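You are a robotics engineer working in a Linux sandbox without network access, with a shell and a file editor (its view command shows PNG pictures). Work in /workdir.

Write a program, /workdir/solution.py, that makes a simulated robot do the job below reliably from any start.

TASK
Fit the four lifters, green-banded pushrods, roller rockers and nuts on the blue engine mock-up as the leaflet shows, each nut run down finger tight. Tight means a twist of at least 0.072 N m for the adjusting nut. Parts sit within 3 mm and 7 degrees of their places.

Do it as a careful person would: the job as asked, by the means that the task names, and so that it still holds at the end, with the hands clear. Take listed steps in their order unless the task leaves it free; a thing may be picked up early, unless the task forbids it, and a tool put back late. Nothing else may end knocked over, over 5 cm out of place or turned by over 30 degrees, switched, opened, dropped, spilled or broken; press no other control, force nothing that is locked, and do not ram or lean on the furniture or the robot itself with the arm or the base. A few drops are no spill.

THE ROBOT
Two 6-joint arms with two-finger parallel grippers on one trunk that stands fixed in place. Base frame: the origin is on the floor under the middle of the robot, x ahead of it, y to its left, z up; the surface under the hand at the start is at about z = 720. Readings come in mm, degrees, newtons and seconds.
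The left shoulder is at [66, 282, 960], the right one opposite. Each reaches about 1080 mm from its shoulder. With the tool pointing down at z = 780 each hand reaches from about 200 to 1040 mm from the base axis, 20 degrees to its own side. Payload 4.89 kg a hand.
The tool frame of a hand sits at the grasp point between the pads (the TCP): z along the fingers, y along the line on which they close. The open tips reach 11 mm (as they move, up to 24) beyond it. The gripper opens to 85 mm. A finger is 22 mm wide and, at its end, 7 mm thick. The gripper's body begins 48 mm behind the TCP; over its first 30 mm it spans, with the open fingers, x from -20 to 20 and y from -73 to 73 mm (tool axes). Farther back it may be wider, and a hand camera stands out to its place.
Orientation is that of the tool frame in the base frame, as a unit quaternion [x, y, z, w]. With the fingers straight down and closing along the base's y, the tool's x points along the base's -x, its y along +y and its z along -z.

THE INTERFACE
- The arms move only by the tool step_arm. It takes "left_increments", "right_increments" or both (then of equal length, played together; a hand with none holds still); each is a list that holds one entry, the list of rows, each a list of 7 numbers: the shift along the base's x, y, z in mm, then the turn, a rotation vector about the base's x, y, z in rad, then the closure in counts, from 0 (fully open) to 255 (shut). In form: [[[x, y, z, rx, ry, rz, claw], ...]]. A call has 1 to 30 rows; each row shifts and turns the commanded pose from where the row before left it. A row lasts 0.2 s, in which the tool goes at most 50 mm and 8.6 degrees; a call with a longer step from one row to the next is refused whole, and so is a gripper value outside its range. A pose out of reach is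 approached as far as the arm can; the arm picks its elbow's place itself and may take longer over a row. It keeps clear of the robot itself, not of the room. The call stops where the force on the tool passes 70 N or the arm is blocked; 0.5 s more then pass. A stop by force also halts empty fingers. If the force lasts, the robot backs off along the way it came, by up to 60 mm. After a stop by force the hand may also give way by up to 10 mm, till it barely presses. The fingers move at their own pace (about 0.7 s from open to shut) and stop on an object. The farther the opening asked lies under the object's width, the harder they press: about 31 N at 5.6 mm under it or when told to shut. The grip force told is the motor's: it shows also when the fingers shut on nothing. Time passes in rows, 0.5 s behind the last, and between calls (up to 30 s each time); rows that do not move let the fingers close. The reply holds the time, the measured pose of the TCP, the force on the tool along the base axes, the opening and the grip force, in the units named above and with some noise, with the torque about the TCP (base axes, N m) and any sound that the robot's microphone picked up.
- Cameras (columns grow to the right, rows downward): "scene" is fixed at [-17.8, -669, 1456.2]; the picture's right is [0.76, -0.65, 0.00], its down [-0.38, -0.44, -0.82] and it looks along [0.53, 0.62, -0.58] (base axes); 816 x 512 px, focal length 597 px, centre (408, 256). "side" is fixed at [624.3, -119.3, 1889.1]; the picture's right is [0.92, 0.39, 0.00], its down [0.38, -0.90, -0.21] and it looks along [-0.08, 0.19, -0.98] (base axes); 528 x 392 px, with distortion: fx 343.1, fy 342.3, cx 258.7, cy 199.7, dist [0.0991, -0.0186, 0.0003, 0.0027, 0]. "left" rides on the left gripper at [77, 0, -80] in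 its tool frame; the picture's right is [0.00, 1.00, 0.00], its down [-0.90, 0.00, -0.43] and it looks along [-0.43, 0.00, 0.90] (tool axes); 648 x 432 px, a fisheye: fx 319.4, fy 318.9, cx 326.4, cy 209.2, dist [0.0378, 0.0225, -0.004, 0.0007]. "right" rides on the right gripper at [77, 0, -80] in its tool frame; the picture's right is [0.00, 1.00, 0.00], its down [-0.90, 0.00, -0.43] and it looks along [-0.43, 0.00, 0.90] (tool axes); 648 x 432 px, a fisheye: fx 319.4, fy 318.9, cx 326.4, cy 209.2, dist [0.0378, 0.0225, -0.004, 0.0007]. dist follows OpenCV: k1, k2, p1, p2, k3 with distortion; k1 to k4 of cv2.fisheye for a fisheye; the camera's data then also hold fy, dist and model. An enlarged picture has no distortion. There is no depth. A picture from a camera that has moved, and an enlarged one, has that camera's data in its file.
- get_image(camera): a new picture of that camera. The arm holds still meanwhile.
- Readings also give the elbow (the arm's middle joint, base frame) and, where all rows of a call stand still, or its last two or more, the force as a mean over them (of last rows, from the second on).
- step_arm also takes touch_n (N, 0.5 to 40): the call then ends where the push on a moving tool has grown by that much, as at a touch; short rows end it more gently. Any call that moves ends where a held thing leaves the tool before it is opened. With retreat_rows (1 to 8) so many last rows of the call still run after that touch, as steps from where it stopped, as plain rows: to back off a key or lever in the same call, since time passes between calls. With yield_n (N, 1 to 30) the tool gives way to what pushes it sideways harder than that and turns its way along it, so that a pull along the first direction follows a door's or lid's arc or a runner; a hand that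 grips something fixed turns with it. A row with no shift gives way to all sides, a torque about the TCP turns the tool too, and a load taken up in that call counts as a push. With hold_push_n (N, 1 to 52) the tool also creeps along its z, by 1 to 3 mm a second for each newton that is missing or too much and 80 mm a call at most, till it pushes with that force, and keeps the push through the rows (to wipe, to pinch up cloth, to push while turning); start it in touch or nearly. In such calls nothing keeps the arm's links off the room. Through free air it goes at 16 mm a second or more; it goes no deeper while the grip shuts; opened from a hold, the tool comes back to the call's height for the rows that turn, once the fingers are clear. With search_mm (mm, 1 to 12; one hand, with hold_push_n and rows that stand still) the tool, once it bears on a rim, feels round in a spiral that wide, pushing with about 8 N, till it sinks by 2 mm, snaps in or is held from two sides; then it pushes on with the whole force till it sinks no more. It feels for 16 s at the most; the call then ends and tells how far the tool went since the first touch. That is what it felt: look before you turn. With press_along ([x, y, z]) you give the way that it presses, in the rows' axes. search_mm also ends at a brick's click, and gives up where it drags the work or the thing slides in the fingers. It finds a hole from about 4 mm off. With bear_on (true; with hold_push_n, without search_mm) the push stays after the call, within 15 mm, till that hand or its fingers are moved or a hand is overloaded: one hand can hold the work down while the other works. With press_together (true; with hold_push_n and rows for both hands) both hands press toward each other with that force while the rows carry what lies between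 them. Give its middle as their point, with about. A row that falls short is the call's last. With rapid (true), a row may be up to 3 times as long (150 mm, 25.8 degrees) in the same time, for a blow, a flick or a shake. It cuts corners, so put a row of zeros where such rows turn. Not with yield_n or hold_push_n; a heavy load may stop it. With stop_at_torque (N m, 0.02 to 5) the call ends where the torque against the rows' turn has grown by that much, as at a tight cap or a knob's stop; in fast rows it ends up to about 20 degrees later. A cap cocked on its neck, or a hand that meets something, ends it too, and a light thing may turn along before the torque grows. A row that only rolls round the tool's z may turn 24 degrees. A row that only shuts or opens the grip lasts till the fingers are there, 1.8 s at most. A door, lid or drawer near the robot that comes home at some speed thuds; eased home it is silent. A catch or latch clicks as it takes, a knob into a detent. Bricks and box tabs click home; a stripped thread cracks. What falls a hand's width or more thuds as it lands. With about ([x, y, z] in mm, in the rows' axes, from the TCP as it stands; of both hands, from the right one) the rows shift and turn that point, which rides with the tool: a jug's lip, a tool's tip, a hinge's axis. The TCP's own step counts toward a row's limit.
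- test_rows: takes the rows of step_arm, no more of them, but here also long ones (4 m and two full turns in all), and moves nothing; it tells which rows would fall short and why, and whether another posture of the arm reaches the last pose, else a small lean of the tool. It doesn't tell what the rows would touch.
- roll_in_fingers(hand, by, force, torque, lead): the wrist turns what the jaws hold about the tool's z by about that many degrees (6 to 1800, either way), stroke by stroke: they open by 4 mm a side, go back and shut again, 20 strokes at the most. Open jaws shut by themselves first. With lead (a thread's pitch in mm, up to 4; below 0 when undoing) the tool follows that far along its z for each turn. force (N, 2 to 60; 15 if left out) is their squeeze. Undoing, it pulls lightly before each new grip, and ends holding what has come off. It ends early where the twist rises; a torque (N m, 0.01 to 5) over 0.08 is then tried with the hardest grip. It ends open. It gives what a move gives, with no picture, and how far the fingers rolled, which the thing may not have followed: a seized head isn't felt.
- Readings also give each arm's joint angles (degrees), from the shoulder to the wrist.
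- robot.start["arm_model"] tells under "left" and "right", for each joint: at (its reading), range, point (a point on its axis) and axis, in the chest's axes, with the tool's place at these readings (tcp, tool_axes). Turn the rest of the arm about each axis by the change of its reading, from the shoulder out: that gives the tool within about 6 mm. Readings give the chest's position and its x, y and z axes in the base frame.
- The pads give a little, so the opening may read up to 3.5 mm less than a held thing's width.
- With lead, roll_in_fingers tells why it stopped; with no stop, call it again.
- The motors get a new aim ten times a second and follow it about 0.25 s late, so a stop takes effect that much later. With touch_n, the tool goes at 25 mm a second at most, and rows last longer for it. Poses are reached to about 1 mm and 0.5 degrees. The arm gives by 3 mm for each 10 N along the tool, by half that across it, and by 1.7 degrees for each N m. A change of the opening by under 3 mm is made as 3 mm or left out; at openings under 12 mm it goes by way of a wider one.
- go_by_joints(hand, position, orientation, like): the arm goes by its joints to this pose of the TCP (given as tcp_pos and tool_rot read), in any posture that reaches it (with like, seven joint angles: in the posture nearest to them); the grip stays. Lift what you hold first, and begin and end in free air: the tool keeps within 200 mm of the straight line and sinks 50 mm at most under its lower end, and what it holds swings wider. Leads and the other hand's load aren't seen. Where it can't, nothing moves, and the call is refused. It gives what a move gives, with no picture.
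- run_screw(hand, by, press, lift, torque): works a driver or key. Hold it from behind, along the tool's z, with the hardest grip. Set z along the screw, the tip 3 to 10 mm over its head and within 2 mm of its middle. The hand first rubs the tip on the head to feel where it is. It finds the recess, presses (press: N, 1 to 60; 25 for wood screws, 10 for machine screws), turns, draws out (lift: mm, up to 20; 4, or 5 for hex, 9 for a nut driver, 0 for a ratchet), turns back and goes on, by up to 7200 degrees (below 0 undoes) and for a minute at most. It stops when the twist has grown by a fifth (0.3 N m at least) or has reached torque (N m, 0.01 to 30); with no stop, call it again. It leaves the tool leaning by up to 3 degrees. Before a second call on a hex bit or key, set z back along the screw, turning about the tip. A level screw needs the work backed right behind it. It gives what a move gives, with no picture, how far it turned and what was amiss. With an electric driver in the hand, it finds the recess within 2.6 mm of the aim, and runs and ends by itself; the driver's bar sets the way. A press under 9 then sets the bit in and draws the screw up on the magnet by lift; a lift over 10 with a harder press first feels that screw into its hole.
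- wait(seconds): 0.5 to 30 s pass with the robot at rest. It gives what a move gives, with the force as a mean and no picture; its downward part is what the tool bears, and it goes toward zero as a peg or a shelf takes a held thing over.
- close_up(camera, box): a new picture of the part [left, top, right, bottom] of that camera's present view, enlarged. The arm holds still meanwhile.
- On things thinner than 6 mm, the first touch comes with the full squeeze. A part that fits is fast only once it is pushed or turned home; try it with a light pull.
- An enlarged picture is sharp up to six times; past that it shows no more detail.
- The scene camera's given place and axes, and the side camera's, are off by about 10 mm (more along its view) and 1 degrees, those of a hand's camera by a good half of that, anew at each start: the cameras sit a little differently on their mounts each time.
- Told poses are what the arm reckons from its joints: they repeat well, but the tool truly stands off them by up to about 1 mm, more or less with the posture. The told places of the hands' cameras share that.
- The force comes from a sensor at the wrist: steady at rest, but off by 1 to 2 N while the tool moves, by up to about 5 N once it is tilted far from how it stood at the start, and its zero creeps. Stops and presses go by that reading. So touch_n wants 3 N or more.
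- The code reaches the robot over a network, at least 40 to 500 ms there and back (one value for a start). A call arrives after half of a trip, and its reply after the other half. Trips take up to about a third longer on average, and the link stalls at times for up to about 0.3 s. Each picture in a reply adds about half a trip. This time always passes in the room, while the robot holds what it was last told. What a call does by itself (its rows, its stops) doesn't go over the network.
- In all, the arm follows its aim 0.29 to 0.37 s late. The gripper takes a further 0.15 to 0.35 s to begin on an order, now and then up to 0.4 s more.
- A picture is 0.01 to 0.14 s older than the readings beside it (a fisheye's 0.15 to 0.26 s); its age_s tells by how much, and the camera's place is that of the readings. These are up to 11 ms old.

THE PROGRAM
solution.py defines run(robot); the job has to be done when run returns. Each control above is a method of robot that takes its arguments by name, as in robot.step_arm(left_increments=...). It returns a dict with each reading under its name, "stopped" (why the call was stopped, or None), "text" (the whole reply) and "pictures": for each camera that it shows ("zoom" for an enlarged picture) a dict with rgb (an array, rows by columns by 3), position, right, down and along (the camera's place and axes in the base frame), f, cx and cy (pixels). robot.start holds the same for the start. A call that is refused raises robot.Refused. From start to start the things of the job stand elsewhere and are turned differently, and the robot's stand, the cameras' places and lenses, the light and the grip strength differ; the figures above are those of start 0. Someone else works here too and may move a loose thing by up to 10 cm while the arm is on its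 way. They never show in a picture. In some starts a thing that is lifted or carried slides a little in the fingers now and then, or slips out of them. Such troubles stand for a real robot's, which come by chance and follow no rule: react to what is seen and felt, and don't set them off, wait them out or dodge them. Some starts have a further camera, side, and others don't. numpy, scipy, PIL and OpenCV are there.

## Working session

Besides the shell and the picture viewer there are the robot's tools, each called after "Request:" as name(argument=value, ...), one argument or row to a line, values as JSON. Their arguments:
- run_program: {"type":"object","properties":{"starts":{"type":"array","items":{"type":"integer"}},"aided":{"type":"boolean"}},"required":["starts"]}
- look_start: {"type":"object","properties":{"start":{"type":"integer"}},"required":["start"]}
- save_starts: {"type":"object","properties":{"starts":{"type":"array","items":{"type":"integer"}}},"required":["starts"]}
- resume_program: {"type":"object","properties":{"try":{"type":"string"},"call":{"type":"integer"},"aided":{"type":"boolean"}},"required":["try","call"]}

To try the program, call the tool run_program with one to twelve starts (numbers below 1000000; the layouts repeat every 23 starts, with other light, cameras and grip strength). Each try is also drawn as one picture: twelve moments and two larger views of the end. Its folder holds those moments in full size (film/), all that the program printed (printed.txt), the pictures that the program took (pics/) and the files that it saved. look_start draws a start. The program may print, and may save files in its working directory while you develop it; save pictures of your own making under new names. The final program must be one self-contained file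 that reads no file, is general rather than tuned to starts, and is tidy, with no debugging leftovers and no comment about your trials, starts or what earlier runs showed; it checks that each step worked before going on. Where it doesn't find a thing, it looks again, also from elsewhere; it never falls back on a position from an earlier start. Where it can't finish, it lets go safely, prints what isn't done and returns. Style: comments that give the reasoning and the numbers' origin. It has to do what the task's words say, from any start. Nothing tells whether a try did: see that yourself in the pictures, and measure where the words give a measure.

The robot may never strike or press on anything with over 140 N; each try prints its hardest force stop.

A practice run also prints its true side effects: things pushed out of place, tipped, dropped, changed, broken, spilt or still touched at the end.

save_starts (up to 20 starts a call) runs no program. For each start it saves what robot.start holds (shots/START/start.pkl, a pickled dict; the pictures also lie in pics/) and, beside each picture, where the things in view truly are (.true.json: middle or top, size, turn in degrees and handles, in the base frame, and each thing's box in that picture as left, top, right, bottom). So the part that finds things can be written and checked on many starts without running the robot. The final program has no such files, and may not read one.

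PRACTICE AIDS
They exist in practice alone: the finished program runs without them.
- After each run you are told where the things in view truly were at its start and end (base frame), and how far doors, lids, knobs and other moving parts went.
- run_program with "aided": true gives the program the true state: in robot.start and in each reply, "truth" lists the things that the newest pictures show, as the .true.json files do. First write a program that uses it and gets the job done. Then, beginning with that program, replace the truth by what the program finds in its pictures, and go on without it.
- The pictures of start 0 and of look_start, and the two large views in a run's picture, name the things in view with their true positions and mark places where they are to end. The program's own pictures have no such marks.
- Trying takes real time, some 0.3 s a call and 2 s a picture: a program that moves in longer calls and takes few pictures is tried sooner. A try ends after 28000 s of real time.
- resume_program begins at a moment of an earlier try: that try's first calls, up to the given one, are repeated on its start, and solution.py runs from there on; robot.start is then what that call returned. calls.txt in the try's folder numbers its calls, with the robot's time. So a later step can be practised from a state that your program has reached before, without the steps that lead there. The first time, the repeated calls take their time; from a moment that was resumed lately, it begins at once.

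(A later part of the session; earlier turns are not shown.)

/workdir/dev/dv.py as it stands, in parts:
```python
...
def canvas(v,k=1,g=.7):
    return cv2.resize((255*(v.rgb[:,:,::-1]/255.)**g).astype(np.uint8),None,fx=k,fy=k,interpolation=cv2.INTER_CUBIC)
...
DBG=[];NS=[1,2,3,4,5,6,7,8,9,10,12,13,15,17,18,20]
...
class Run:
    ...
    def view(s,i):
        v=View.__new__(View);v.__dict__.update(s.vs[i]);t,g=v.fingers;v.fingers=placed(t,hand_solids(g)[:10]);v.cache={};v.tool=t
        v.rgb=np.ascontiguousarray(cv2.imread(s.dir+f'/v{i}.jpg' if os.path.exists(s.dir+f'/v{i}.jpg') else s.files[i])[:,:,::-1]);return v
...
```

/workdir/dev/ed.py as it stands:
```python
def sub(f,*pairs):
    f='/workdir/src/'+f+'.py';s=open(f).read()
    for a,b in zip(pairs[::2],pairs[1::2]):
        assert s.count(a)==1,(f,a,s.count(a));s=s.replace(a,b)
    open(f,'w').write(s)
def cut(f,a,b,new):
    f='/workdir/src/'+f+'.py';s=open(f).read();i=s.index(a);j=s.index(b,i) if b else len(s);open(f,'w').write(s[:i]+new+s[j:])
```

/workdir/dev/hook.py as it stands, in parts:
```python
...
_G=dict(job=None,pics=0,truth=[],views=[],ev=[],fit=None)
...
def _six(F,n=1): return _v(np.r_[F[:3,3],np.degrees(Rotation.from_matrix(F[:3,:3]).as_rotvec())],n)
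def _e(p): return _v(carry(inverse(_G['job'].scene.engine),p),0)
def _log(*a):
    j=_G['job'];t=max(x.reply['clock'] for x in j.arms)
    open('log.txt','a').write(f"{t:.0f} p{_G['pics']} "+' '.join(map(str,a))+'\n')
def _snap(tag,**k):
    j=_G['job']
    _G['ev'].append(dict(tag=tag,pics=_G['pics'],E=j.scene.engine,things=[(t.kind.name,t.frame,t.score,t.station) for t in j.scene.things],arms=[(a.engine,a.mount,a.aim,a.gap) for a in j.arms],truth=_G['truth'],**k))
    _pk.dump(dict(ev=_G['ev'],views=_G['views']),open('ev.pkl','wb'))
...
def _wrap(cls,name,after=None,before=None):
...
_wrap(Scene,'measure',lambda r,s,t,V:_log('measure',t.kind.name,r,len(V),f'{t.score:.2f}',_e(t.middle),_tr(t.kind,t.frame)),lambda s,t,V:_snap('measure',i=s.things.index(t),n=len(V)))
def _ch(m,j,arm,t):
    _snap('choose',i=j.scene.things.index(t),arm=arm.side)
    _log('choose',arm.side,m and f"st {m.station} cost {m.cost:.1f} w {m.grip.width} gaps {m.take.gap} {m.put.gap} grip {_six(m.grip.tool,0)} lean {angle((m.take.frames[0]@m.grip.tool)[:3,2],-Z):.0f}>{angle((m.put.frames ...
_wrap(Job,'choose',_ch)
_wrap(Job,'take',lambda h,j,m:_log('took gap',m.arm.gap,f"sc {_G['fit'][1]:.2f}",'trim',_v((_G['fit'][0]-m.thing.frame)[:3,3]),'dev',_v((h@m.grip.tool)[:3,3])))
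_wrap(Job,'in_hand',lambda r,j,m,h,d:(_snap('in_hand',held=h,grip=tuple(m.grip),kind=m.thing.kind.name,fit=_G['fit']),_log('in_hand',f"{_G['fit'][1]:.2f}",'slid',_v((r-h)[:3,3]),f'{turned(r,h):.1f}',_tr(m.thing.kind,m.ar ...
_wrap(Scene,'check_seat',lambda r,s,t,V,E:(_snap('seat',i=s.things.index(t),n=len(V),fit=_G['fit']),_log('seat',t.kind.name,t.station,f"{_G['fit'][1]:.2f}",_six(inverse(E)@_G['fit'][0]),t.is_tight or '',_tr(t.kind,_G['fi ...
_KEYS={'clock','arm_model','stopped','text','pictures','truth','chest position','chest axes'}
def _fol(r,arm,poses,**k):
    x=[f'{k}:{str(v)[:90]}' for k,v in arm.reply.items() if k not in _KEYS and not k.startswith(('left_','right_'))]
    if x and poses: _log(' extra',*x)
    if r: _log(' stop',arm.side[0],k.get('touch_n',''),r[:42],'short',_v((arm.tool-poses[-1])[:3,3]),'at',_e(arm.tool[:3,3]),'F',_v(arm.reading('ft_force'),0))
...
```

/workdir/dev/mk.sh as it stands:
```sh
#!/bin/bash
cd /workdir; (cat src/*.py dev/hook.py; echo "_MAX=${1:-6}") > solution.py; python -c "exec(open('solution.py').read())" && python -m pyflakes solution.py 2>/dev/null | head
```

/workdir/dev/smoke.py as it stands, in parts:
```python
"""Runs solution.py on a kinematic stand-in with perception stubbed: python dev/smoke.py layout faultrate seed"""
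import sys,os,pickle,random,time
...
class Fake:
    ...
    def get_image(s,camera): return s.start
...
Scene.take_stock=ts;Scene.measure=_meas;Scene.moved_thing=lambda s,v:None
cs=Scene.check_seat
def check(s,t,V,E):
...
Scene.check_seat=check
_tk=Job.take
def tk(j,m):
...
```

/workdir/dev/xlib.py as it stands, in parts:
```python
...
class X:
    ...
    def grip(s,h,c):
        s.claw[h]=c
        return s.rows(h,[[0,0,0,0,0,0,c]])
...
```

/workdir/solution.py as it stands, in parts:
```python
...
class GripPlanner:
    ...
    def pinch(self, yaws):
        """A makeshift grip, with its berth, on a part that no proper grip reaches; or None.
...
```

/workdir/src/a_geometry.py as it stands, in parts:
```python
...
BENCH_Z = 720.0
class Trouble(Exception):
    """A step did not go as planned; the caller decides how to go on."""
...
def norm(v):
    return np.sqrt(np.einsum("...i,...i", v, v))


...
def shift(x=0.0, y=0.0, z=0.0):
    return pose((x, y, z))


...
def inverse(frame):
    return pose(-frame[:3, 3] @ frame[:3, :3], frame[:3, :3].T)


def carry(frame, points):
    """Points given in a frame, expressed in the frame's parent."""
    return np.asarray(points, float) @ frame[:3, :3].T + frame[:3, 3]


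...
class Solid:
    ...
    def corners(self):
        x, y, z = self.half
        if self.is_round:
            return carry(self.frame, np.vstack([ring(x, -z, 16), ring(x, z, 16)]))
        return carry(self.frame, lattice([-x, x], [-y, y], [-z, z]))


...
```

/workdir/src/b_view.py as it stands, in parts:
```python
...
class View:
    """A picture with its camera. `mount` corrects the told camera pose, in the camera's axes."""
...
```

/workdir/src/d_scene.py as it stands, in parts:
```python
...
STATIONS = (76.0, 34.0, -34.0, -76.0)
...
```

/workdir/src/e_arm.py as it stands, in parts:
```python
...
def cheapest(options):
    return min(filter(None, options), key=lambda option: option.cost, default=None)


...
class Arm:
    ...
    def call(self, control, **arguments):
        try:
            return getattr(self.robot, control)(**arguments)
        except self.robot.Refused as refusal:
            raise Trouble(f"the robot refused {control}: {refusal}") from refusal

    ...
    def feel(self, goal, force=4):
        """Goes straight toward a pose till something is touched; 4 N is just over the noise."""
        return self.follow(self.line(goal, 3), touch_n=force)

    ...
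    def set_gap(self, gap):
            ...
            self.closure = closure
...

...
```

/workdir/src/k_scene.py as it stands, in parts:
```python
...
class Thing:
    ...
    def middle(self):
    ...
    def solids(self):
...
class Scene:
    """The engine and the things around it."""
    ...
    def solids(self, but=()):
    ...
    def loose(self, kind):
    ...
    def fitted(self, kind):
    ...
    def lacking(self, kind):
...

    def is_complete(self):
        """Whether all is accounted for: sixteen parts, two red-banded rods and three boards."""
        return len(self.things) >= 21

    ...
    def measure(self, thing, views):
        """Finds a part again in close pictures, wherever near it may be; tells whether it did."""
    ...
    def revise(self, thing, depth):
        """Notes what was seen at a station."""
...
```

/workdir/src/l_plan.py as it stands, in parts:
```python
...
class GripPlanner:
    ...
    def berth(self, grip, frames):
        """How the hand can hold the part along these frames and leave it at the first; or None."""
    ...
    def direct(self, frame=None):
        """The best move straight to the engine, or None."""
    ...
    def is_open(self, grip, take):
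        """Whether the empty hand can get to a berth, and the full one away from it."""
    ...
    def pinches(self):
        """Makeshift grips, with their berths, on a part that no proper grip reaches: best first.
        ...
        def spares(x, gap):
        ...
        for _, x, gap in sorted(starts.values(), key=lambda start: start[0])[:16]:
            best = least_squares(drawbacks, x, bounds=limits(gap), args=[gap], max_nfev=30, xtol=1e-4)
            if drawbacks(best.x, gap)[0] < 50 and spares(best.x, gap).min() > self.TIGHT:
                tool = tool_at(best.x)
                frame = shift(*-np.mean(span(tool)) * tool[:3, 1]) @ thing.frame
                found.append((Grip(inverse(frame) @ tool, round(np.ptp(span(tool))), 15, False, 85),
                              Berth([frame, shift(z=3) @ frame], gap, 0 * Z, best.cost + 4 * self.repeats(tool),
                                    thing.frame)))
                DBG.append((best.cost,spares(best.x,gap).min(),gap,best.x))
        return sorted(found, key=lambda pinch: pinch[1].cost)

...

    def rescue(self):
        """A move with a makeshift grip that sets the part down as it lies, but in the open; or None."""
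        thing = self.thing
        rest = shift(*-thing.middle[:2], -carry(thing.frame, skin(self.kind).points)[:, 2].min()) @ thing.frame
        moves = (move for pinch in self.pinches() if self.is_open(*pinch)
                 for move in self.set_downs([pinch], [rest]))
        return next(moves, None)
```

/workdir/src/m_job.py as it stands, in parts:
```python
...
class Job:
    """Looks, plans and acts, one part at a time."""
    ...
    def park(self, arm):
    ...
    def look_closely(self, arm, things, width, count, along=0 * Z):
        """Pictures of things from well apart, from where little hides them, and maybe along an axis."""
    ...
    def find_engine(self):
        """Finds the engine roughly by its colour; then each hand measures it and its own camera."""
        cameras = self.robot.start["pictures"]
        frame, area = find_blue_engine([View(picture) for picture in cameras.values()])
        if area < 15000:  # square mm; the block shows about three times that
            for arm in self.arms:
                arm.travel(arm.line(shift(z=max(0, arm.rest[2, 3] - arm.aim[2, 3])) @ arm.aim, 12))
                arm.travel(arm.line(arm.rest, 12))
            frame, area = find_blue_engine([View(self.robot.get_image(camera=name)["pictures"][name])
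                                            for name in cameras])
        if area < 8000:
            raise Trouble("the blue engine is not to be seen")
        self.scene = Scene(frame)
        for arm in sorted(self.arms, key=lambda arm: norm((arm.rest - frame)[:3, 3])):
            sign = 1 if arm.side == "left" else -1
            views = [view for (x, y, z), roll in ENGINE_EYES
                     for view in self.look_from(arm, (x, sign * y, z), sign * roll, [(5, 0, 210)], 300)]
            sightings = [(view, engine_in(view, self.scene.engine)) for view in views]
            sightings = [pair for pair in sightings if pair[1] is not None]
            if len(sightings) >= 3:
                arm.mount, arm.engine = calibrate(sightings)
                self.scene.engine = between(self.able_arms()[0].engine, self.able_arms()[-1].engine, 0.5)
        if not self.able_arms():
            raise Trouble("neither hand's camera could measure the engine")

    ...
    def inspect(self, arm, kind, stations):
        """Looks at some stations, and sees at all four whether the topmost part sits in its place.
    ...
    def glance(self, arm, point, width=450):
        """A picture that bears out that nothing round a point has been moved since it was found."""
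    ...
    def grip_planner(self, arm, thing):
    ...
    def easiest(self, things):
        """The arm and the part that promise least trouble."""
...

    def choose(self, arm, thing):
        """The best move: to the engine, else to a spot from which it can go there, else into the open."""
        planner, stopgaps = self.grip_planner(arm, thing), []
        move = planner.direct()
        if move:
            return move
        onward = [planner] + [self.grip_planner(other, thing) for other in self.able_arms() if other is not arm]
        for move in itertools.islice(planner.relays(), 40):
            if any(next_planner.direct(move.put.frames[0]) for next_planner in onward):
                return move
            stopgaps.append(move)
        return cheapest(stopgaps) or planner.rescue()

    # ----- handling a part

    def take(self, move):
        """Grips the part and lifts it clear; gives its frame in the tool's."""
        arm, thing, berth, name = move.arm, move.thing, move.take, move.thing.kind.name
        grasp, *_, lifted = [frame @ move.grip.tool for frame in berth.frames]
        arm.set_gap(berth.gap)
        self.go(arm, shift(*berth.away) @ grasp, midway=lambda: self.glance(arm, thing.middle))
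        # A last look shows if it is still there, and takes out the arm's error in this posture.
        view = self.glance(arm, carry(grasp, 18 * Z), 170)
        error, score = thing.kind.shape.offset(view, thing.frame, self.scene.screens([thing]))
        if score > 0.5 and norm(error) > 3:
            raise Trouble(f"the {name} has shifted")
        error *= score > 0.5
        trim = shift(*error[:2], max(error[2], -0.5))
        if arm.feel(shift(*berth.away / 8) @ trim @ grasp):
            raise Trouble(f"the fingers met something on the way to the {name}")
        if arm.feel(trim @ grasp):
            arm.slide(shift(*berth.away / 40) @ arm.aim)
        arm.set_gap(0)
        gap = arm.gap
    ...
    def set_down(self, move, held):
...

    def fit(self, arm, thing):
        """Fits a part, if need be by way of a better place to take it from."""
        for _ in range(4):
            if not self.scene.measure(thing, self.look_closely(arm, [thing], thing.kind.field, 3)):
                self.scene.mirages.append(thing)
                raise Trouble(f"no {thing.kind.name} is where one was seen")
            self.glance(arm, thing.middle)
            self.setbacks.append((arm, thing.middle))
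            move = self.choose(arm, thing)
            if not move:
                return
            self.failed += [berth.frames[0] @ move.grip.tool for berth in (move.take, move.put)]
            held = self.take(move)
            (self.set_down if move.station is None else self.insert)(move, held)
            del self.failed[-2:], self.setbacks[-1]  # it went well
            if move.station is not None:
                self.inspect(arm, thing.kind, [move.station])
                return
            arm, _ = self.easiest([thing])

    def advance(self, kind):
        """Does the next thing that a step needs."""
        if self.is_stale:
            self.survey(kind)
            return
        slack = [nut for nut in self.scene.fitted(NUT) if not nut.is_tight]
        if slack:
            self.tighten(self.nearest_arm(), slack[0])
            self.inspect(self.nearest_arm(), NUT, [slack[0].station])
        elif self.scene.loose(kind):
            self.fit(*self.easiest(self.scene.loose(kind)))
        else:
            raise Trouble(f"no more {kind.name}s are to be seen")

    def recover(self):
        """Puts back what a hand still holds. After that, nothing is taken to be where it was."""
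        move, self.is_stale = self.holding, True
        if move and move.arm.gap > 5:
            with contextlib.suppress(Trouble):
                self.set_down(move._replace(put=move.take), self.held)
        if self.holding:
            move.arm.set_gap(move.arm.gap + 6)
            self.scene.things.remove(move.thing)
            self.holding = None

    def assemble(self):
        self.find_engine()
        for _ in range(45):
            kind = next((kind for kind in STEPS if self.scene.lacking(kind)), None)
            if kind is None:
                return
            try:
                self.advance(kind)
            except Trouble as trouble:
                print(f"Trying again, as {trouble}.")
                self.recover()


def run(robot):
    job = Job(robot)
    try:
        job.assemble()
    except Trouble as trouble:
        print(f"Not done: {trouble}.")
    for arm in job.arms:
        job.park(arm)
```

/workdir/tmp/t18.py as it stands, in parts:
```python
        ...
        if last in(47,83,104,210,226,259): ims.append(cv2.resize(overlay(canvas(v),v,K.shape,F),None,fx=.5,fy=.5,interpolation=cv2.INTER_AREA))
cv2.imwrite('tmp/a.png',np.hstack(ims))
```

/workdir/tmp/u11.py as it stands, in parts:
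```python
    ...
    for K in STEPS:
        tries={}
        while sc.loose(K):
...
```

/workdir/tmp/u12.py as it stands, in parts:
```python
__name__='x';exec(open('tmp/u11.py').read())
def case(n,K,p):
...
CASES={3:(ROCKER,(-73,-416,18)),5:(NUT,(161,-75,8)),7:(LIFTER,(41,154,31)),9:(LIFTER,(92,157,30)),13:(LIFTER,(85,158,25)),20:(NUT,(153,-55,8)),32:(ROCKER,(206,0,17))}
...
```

```bash
cd /workdir && export OMP_NUM_THREADS=1; cat > tmp/u13.py <<'E'
__name__='x';import sys;sys.argv=['','n']+sys.argv[1:];exec(open('tmp/u12.py').read())
import matplotlib;matplotlib.use('Agg');import matplotlib.pyplot as plt
from scipy.spatial import ConvexHull
fig,ax=plt.subplots(1,3,figsize=(15,6))
for a,n in zip(ax,(7,13,9)):
    j,t=case(n,*CASES[n]);Ei=inverse(j.scene.engine)
    for s in j.scene.solids():
        c=carry(Ei,s.corners())
        if c[:,2].max()<1 or np.ptp(c[:,1])>900: continue
        h=ConvexHull(c[:,:2]);a.fill(*c[h.vertices,:2].T,alpha=.4,color=plt.cm.jet(min(c[:,2].max(),280)/280))
    a.plot(*carry(Ei,t.middle)[:2],'k+');a.set_xlim(-150,260);a.set_ylim(50,400);a.set_aspect('equal');a.set_title(f'{n} {j.scene.engine[:2,3].round()} {t.frame[:3,2].round(2)}');a.grid()
plt.tight_layout();plt.savefig('tmp/a.png',dpi=80)
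E
python -W ignore tmp/u13.py; grep -n "choose.*None\|measure lifter" runs/021_start7/log.txt | head
```

```text
3:203 p43 measure lifter True 3 0.85 -107,-11,25 [err 0.0,0.4,-1.5 tilt 0/0]
8:317 p53 measure lifter True 3 0.92 7,329,25 [err 0.0,1.1,-1.1 tilt 0/0]
16:447 p63 measure lifter True 3 0.85 179,201,25 [err -0.1,0.8,-1.1 tilt 1/0]
21:569 p73 measure lifter True 3 0.92 42,154,31 [err 0.0,0.8,-1.1 tilt 16/16]
22:569 p74 choose left None 219cpu
23:651 p77 measure lifter True 3 0.90 41,153,31 [err -0.1,-0.1,-0.9 tilt 16/16]
24:651 p78 choose right None 257cpu
25:720 p81 measure lifter True 3 0.90 42,154,31 [err 0.1,0.6,-1.3 tilt 16/16]
26:720 p82 choose left None 300cpu
27:804 p85 measure lifter True 3 0.89 42,153,31 [err -0.0,-0.2,-0.9 tilt 17/16]Traceback (most recent call last):
  File "/workdir/tmp/u13.py", line 2, in <module>
    import matplotlib;matplotlib.use('Agg');import matplotlib.pyplot as plt
    ^^^^^^^^^^^^^^^^^
ModuleNotFoundError: No module named 'matplotlib'
```

View /workdir/tmp/a.png

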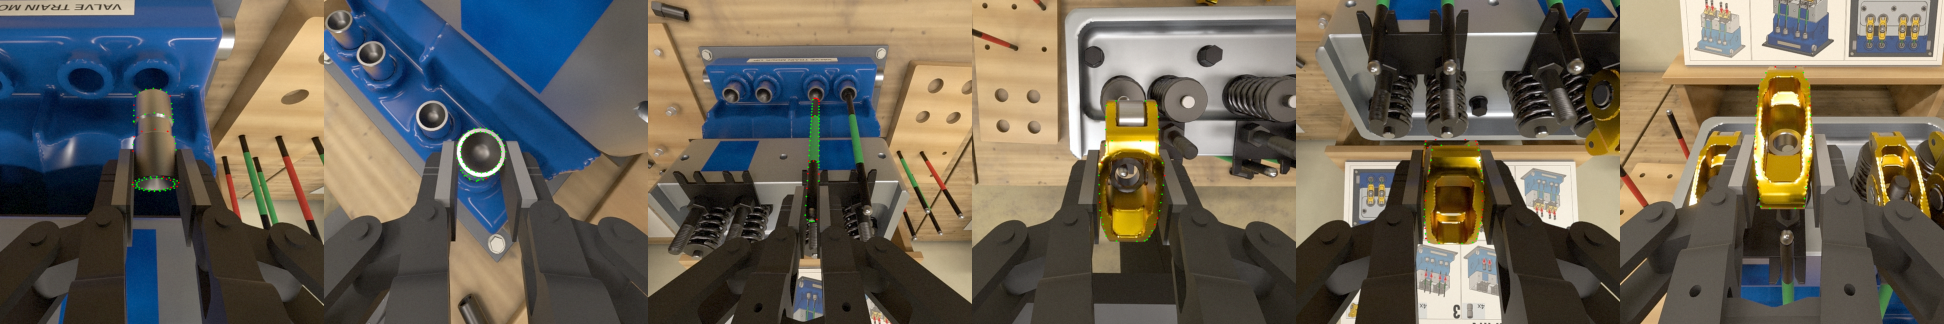

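```bash
cd /workdir && export OMP_NUM_THREADS=1; cat > tmp/u13.py <<'E'
__name__='x';import sys;sys.argv=['','n']+sys.argv[1:];exec(open('tmp/u12.py').read())
ims=[]
for n in (7,13,9):
    j,t=case(n,*CASES[n]);Ei=inverse(j.scene.engine);im=np.full((500,600,3),255,np.uint8)
    px=lambda c:np.int32(np.c_[(c[:,0]+150)*1.45,500-(c[:,1]-60)*1.45])
    for s in sorted(j.scene.solids(),key=lambda s:s.corners()[:,2].max()):
        c=carry(Ei,s.corners())
        if c[:,2].max()<1 or np.ptp(c[:,1])>900: continue
        col=cv2.applyColorMap(np.uint8([[min(c[:,2].max(),280)/280*255]]),cv2.COLORMAP_JET)[0,0].tolist()
        cv2.fillConvexPoly(im,cv2.convexHull(px(c)),col);cv2.polylines(im,[cv2.convexHull(px(c))],True,(0,0,0))
    for x in j.scene.things:
        if isinstance(x.kind,Rod): cv2.putText(im,x.kind.name[0]+str(carry(Ei,x.middle)[:2].round().astype(int)),tuple(px(carry(Ei,x.middle[None]))[0].tolist()),0,.4,(0,0,0))
    cv2.putText(im,f'{n} {j.scene.engine[:2,3].round()} {t.frame[:3,2].round(2)}',(5,20),0,.5,(0,0,0));ims.append(im)
R=Run('021_start7');row=np.hstack([cv2.resize(canvas(R.view(i)),(450,450)) for i in (70,71,72,73)])
cv2.imwrite('tmp/a.png',np.vstack([np.hstack(ims),row]))
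E
python -W ignore tmp/u13.py
```

```text
(no output)
```

View /workdir/tmp/a.png

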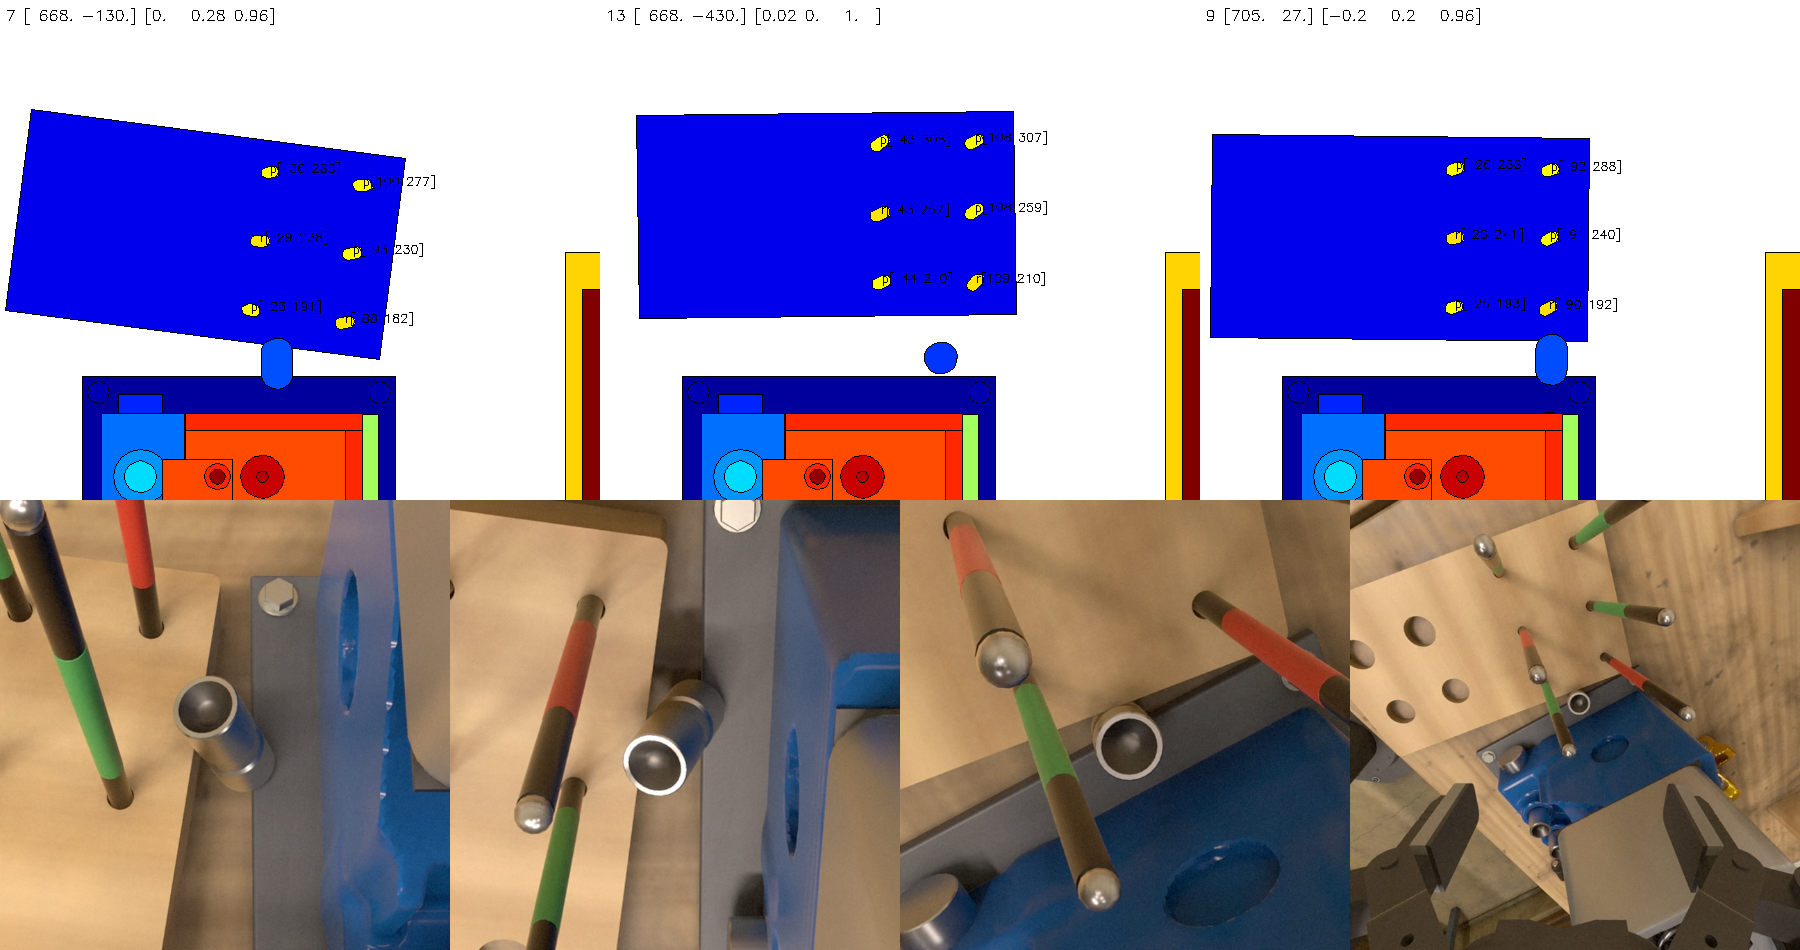

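```bash
cd /workdir && export OMP_NUM_THREADS=1; cat dev/ed.py; cat > tmp/ed1.py <<'E'
exec(open('dev/ed.py').read())
sub('l_plan',"                DBG.append((best.cost,spares(best.x,gap).min(),gap,best.x))\n","",
'''    def rescue(self):
        """A move with a makeshift grip that sets the part down as it lies, but in the open; or None."""''',
'''    def rescue(self, dearest):
        """A move with a makeshift grip that sets the part down as it lies, but in the open; or None."""''',
"moves = (move for pinch in self.pinches() if self.is_open(*pinch)","moves = (move for pinch in self.pinches() if pinch[1].cost < dearest and self.is_open(*pinch)")
sub('k_scene','''    def is_complete(self):''','''    def progress(self):
        return sum(1 + thing.is_tight for kind in STEPS for thing in self.fitted(kind))

    def neighbour(self, thing):
        """The nearest loose part that may be moved, if it is within the hand's half width; or None."""
        others = [(norm((other.middle - thing.middle)[:2]), other)
                  for kind in STEPS for other in self.loose(kind) if other is not thing]
        return min([(80, None), *others], key=lambda pair: pair[0])[1]

    def is_complete(self):''')
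sub('m_job','''    def choose(self, arm, thing):
        """The best move: to the engine, else to a spot from which it can go there, else into the open."""
        planner, stopgaps = self.grip_planner(arm, thing), []
        move = planner.direct()
''','''    def choose(self, arm, thing, is_due=True):
        """The best move: to the engine, else to a spot from which it can go there, else into the open."""
        planner, stopgaps = self.grip_planner(arm, thing), []
        move = is_due and planner.direct()
''','''        return cheapest(stopgaps) or planner.rescue()
''','''        return cheapest(stopgaps)

    def examine(self, arm, thing):
        if not self.scene.measure(thing, self.look_closely(arm, [thing], thing.kind.field, 3)):
            self.scene.mirages.append(thing)
            raise Trouble(f"no {thing.kind.name} is where one was seen")
        self.glance(arm, thing.middle)

    def plan(self, arm, thing):
        """Measures a part and finds a move that helps with it; or None.

        Each setback with a part that no proper grip reaches lets a tighter pinch pass. Once both
        arms have had their turn, the part that fences it in is laid aside instead.
        """
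        self.examine(arm, thing)
        tries = sum(norm(place - thing.middle) < 20 for _, place in self.setbacks)
        move, fence = self.choose(arm, thing), self.scene.neighbour(thing)
        if not move and fence and tries > 1:
            self.examine(arm, fence)
            move = self.choose(arm, fence, is_due=False)
        return move or self.grip_planner(arm, thing).rescue(3.5 + tries ** 2)
''')
cut('m_job','    def fit(self, arm, thing):','    def advance(self, kind):','''    def fit(self, arm, thing):
        """Fits a part, if need be by way of a better place to take it from."""
        for _ in range(4):
            move = self.plan(arm, thing)
            self.setbacks.append((arm, thing.middle))
            if not move:
                return
            self.failed += [berth.frames[0] @ move.grip.tool for berth in (move.take, move.put)]
            held = self.take(move)
            (self.set_down if move.station is None else self.insert)(move, held)
            del self.failed[-2:], self.setbacks[-1]  # it went well
            if move.station is not None:
                self.inspect(arm, thing.kind, [move.station])
                return
            arm, _ = self.easiest([thing])

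''')
cut('m_job','    def recover(self):',None,'''    def recover(self):
        """Puts back what a hand still holds. After that, nothing is taken to be where it was."""
        move, self.is_stale = self.holding, True
        if move and move.arm.gap > 5:
            with contextlib.suppress(Trouble):
                self.set_down(move._replace(put=move.take), self.held)
        if self.holding:
            self.scene.revise(move.thing, None)
            self.holding = None
            if move.arm.gap > 5:  # it can't go back, so it is lowered onto whatever is below
                move.arm.feel(shift(z=BENCH_Z - move.arm.aim[2, 3]) @ move.arm.aim)
            move.arm.set_gap(move.arm.gap + 6)

    def assemble(self):
        """Works through the leaflet's steps, till twenty rounds in a row have brought nothing."""
        self.find_engine()
        best, idle = 0, 0
        while any(map(self.scene.lacking, STEPS)):
            try:
                self.advance(next(filter(self.scene.lacking, STEPS)))
            except Trouble as trouble:
                print(f"Trying again, as {trouble}.")
                with contextlib.suppress(Trouble):
                    self.recover()
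            best, idle = (self.scene.progress(), 0) if self.scene.progress() > best else (best, idle + 1)
            if idle == 20:
                raise Trouble("it makes no more headway")


def run(robot):
    job = Job(robot)
    try:
        job.assemble()
        print("All sixteen parts are fitted, and the nuts are tight.")
    except Trouble as trouble:
        counts = [job.scene.lacking(kind) if job.scene else len(STATIONS) for kind in STEPS]
        print(f"Giving up, as {trouble}. Not done: "
              + ", ".join(f"{count} {kind.name}(s)" for count, kind in zip(counts, STEPS) if count))
    for arm in job.arms * 2:  # twice, in case one arm barred the other's way
        with contextlib.suppress(Trouble):
            job.scene and job.park(arm)
''')
sub('m_job','''View(self.robot.get_image(camera=name)["pictures"][name])''','''View(arm.call("get_image", camera=name)["pictures"][name])''')
E
python tmp/ed1.py; python - <<'E'
s=open('tmp/u11.py').read()
a=s.index("        tries={}");b=s.index("        o+='| '")
s=s[:a]+'''        j.examine=lambda *a:0;idle=0
        while sc.loose(K):
            a,t=j.easiest(sc.loose(K));p=carry(inverse(sc.engine),t.middle).round().astype(int).tolist();idle+=1
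            if idle>6: o+=f'X{p}'.replace(' ','');sc.things.remove(t);idle=0;continue
            for k in range(4):
                m=j.plan(a,t)
                if not m: o+='-';j.setbacks.append((a,t.middle));break
                if m.station is not None: o+='D ' if m.cost<18 else 'd ';t.station=m.station;sc.revise(t,0);idle=0;break
                o+=f'P{p}{m.take.cost:.1f}'.replace(' ','') if m.grip.slack>9 else 'R'
                if m.thing is not t: o+='!'
                m.thing.frame=m.put.frames[0];a,_=j.easiest([t]);p=''
'''+s[b:]
open('tmp/u11.py','w').write(s)
E
(timeout 560 python -W ignore tmp/u11.py 7 & timeout 560 python -W ignore tmp/u11.py 13; wait)
```

```text
def sub(f,*pairs):
    f='/workdir/src/'+f+'.py';s=open(f).read()
    for a,b in zip(pairs[::2],pairs[1::2]):
        assert s.count(a)==1,(f,a,s.count(a));s=s.replace(a,b)
    open(f,'w').write(s)
def cut(f,a,b,new):
    f='/workdir/src/'+f+'.py';s=open(f).read();i=s.index(a);j=s.index(b,i) if b else len(s);open(f,'w').write(s[:i]+new+s[j:])
13 D D D --R!D | D D D D | D D D P[63,-163,19]0.0D | D D D RD | 
7 D D D --R!P0.9D | D D D D | D P[65,-160,18]0.1RD P[168,-70,19]0.1D P[162,-13,19]0.1D | D D RD P[-64,-342,8]1.2D | 
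```

```bash
cd /workdir && export OMP_NUM_THREADS=1; python - <<'E'
s=open('dev/hook.py').read()
a=s.index("_wrap(Scene,'check_seat'");b=s.index("_KEYS=")
s=s[:a]+'''def _dis(r,s,t,V,E):
    exp=t in s.things
    if exp!=(r is not None) or len(V)==4 or exp and t is _G.get('last'):
        _snap('seat',kind=t.kind.name,st=t.station,n=len(V),fit=_G['fit'],res=r)
        _log('seat' if exp==(r is not None) else 'SURPRISE',t.kind.name,t.station,len(V),r if r is None else round(r,1),f"{_G['fit'][1]:.2f}",_six(inverse(E@shift(y=t.station)@t.kind.seat)@_G['fit'][0]))
_wrap(Scene,'depth_in_seat',_dis)
_wrap(Job,'insert',None,lambda j,m,h:_G.update(last=m.thing))
_wrap(Job,'set_down',lambda r,j,m,h:_log('set down',m.thing.kind.name,_e(m.thing.middle)))
'''+s[b:]
s=s.replace("def _ch(m,j,arm,t):","def _ch(m,j,arm,t):").replace("_wrap(Job,'choose',_ch)","_wrap(Job,'plan',_ch)").replace('''m and f"st {m.station}''','''m and f"{m.thing.kind.name} st {m.station}''')
s=s.replace("if k not in _KEYS and not k.startswith(('left_','right_'))]","if k not in _KEYS and not k.startswith(('left_','right_')) and not any(w in k for w in('joints allow','hardest press','stopped in row'))]")
open('dev/hook.py','w').write(s)
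s=open('dev/smoke.py').read()
a=s.index("cs=Scene.check_seat");b=s.index("_tk=Job.take")
s=s[:a]+'''ds=Scene.depth_in_seat
def check(s,t,V,E):
    ds(s,t,V,E);return (t.kind.run*t.is_tight) if t in s.things else None
Scene.depth_in_seat=check
'''+s[b:]
open('dev/smoke.py','w').write(s)
E
dev/mk.sh 8; (timeout 560 python -W ignore dev/smoke.py 7 0.0 1 & timeout 560 python -W ignore dev/smoke.py 1 0.08 2; wait); grep -h "TROUBLE\|CRASH\|PRINT\|Error\|choose" /tmp/smoke7/log.txt /tmp/smoke1/log.txt | cut -c1-150
```

```text
[0, 0, 1, 4] 8
[0, 0, 0, 1] 6
237 p75 choose right lifter st -76.0 cost 6.8 w 22 gaps 35 35 grip -10,0,34,0,150,0 lean 31>30 14cpu
284 p85 choose right pushrod st -76.0 cost 6.5 w 8 gaps 21 21 grip -4,0,88,0,165,0 lean 14>5 21cpu
325 p91 TROUBLE no more rockers are to be seen
461 p150 TROUBLE no more rockers are to be seen
595 p209 TROUBLE no more rockers are to be seen
725 p268 TROUBLE no more rockers are to be seen
853 p327 TROUBLE no more rockers are to be seen
981 p386 TROUBLE no more rockers are to be seen
1113 p445 TROUBLE no more rockers are to be seen
1245 p504 TROUBLE no more rockers are to be seen
1245 p504 PRINT smoke done 51
167 p47 choose left lifter st -76.0 cost 7.2 w 22 gaps 35 35 grip -10,0,34,0,150,0 lean 29>30 11cpu
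198 p50 TROUBLE the lifter has slipped out of the fingers
331 p85 choose left lifter st -76.0 cost 8.0 w 22 gaps 35 35 grip -12,0,32,0,142,0 lean 38>38 36cpu
408 p95 choose right pushrod st -76.0 cost 6.5 w 8 gaps 21 21 grip -4,0,88,0,165,0 lean 14>5 49cpu
464 p105 choose right rocker st -76.0 cost 11.0 w 26 gaps 39 31 grip -9,0,16,0,150,0 lean 16>30 52cpu
478 p107 TROUBLE the right hand stopped in a narrow place: the force on the tool changed
569 p142 choose right rocker st -76.0 cost 15.8 w 26 gaps 39 31 grip -19,0,11,0,120,0 lean 14>60 57cpu
577 p144 TROUBLE the fingers met something on the way to the rocker
657 p179 choose right rocker st -76.0 cost 19.0 w 26 gaps 39 31 grip -9,0,16,0,150,0 lean 16>30 62cpu
681 p182 TROUBLE the right hand stopped in a narrow place: the force on the tool changed
805 p217 choose left None 67cpu
810 p221 choose left None 69cpu
838 p225 choose right rocker st -76.0 cost 23.8 w 26 gaps 39 31 grip -19,0,11,0,120,0 lean 14>60 72cpu
884 p235 choose right None 85cpu
912 p238 TROUBLE no nut is where one was seen
1024 p273 choose left None 106cpu
1054 p277 choose right None 120cpu
1082 p281 choose left None 131cpu
1112 p285 choose right None 145cpu
1140 p289 choose left None 158cpu
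1170 p293 choose right None 170cpu
1198 p297 choose left None 182cpu
1228 p301 choose right None 197cpu
1256 p305 choose left None 210cpu
1286 p309 choose right None 224cpu
1314 p313 choose left None 236cpu
1344 p317 choose right None 251cpu
1372 p321 choose left None 266cpu
1402 p324 TROUBLE no nut is where one was seen
1480 p359 choose right None 289cpu
1509 p363 choose left None 303cpu
1538 p367 choose right None 318cpu
1538 p367 PRINT Giving up, as it makes no more headway. Not done: 1 nut(s)
1548 p367 PRINT smoke done 320
```

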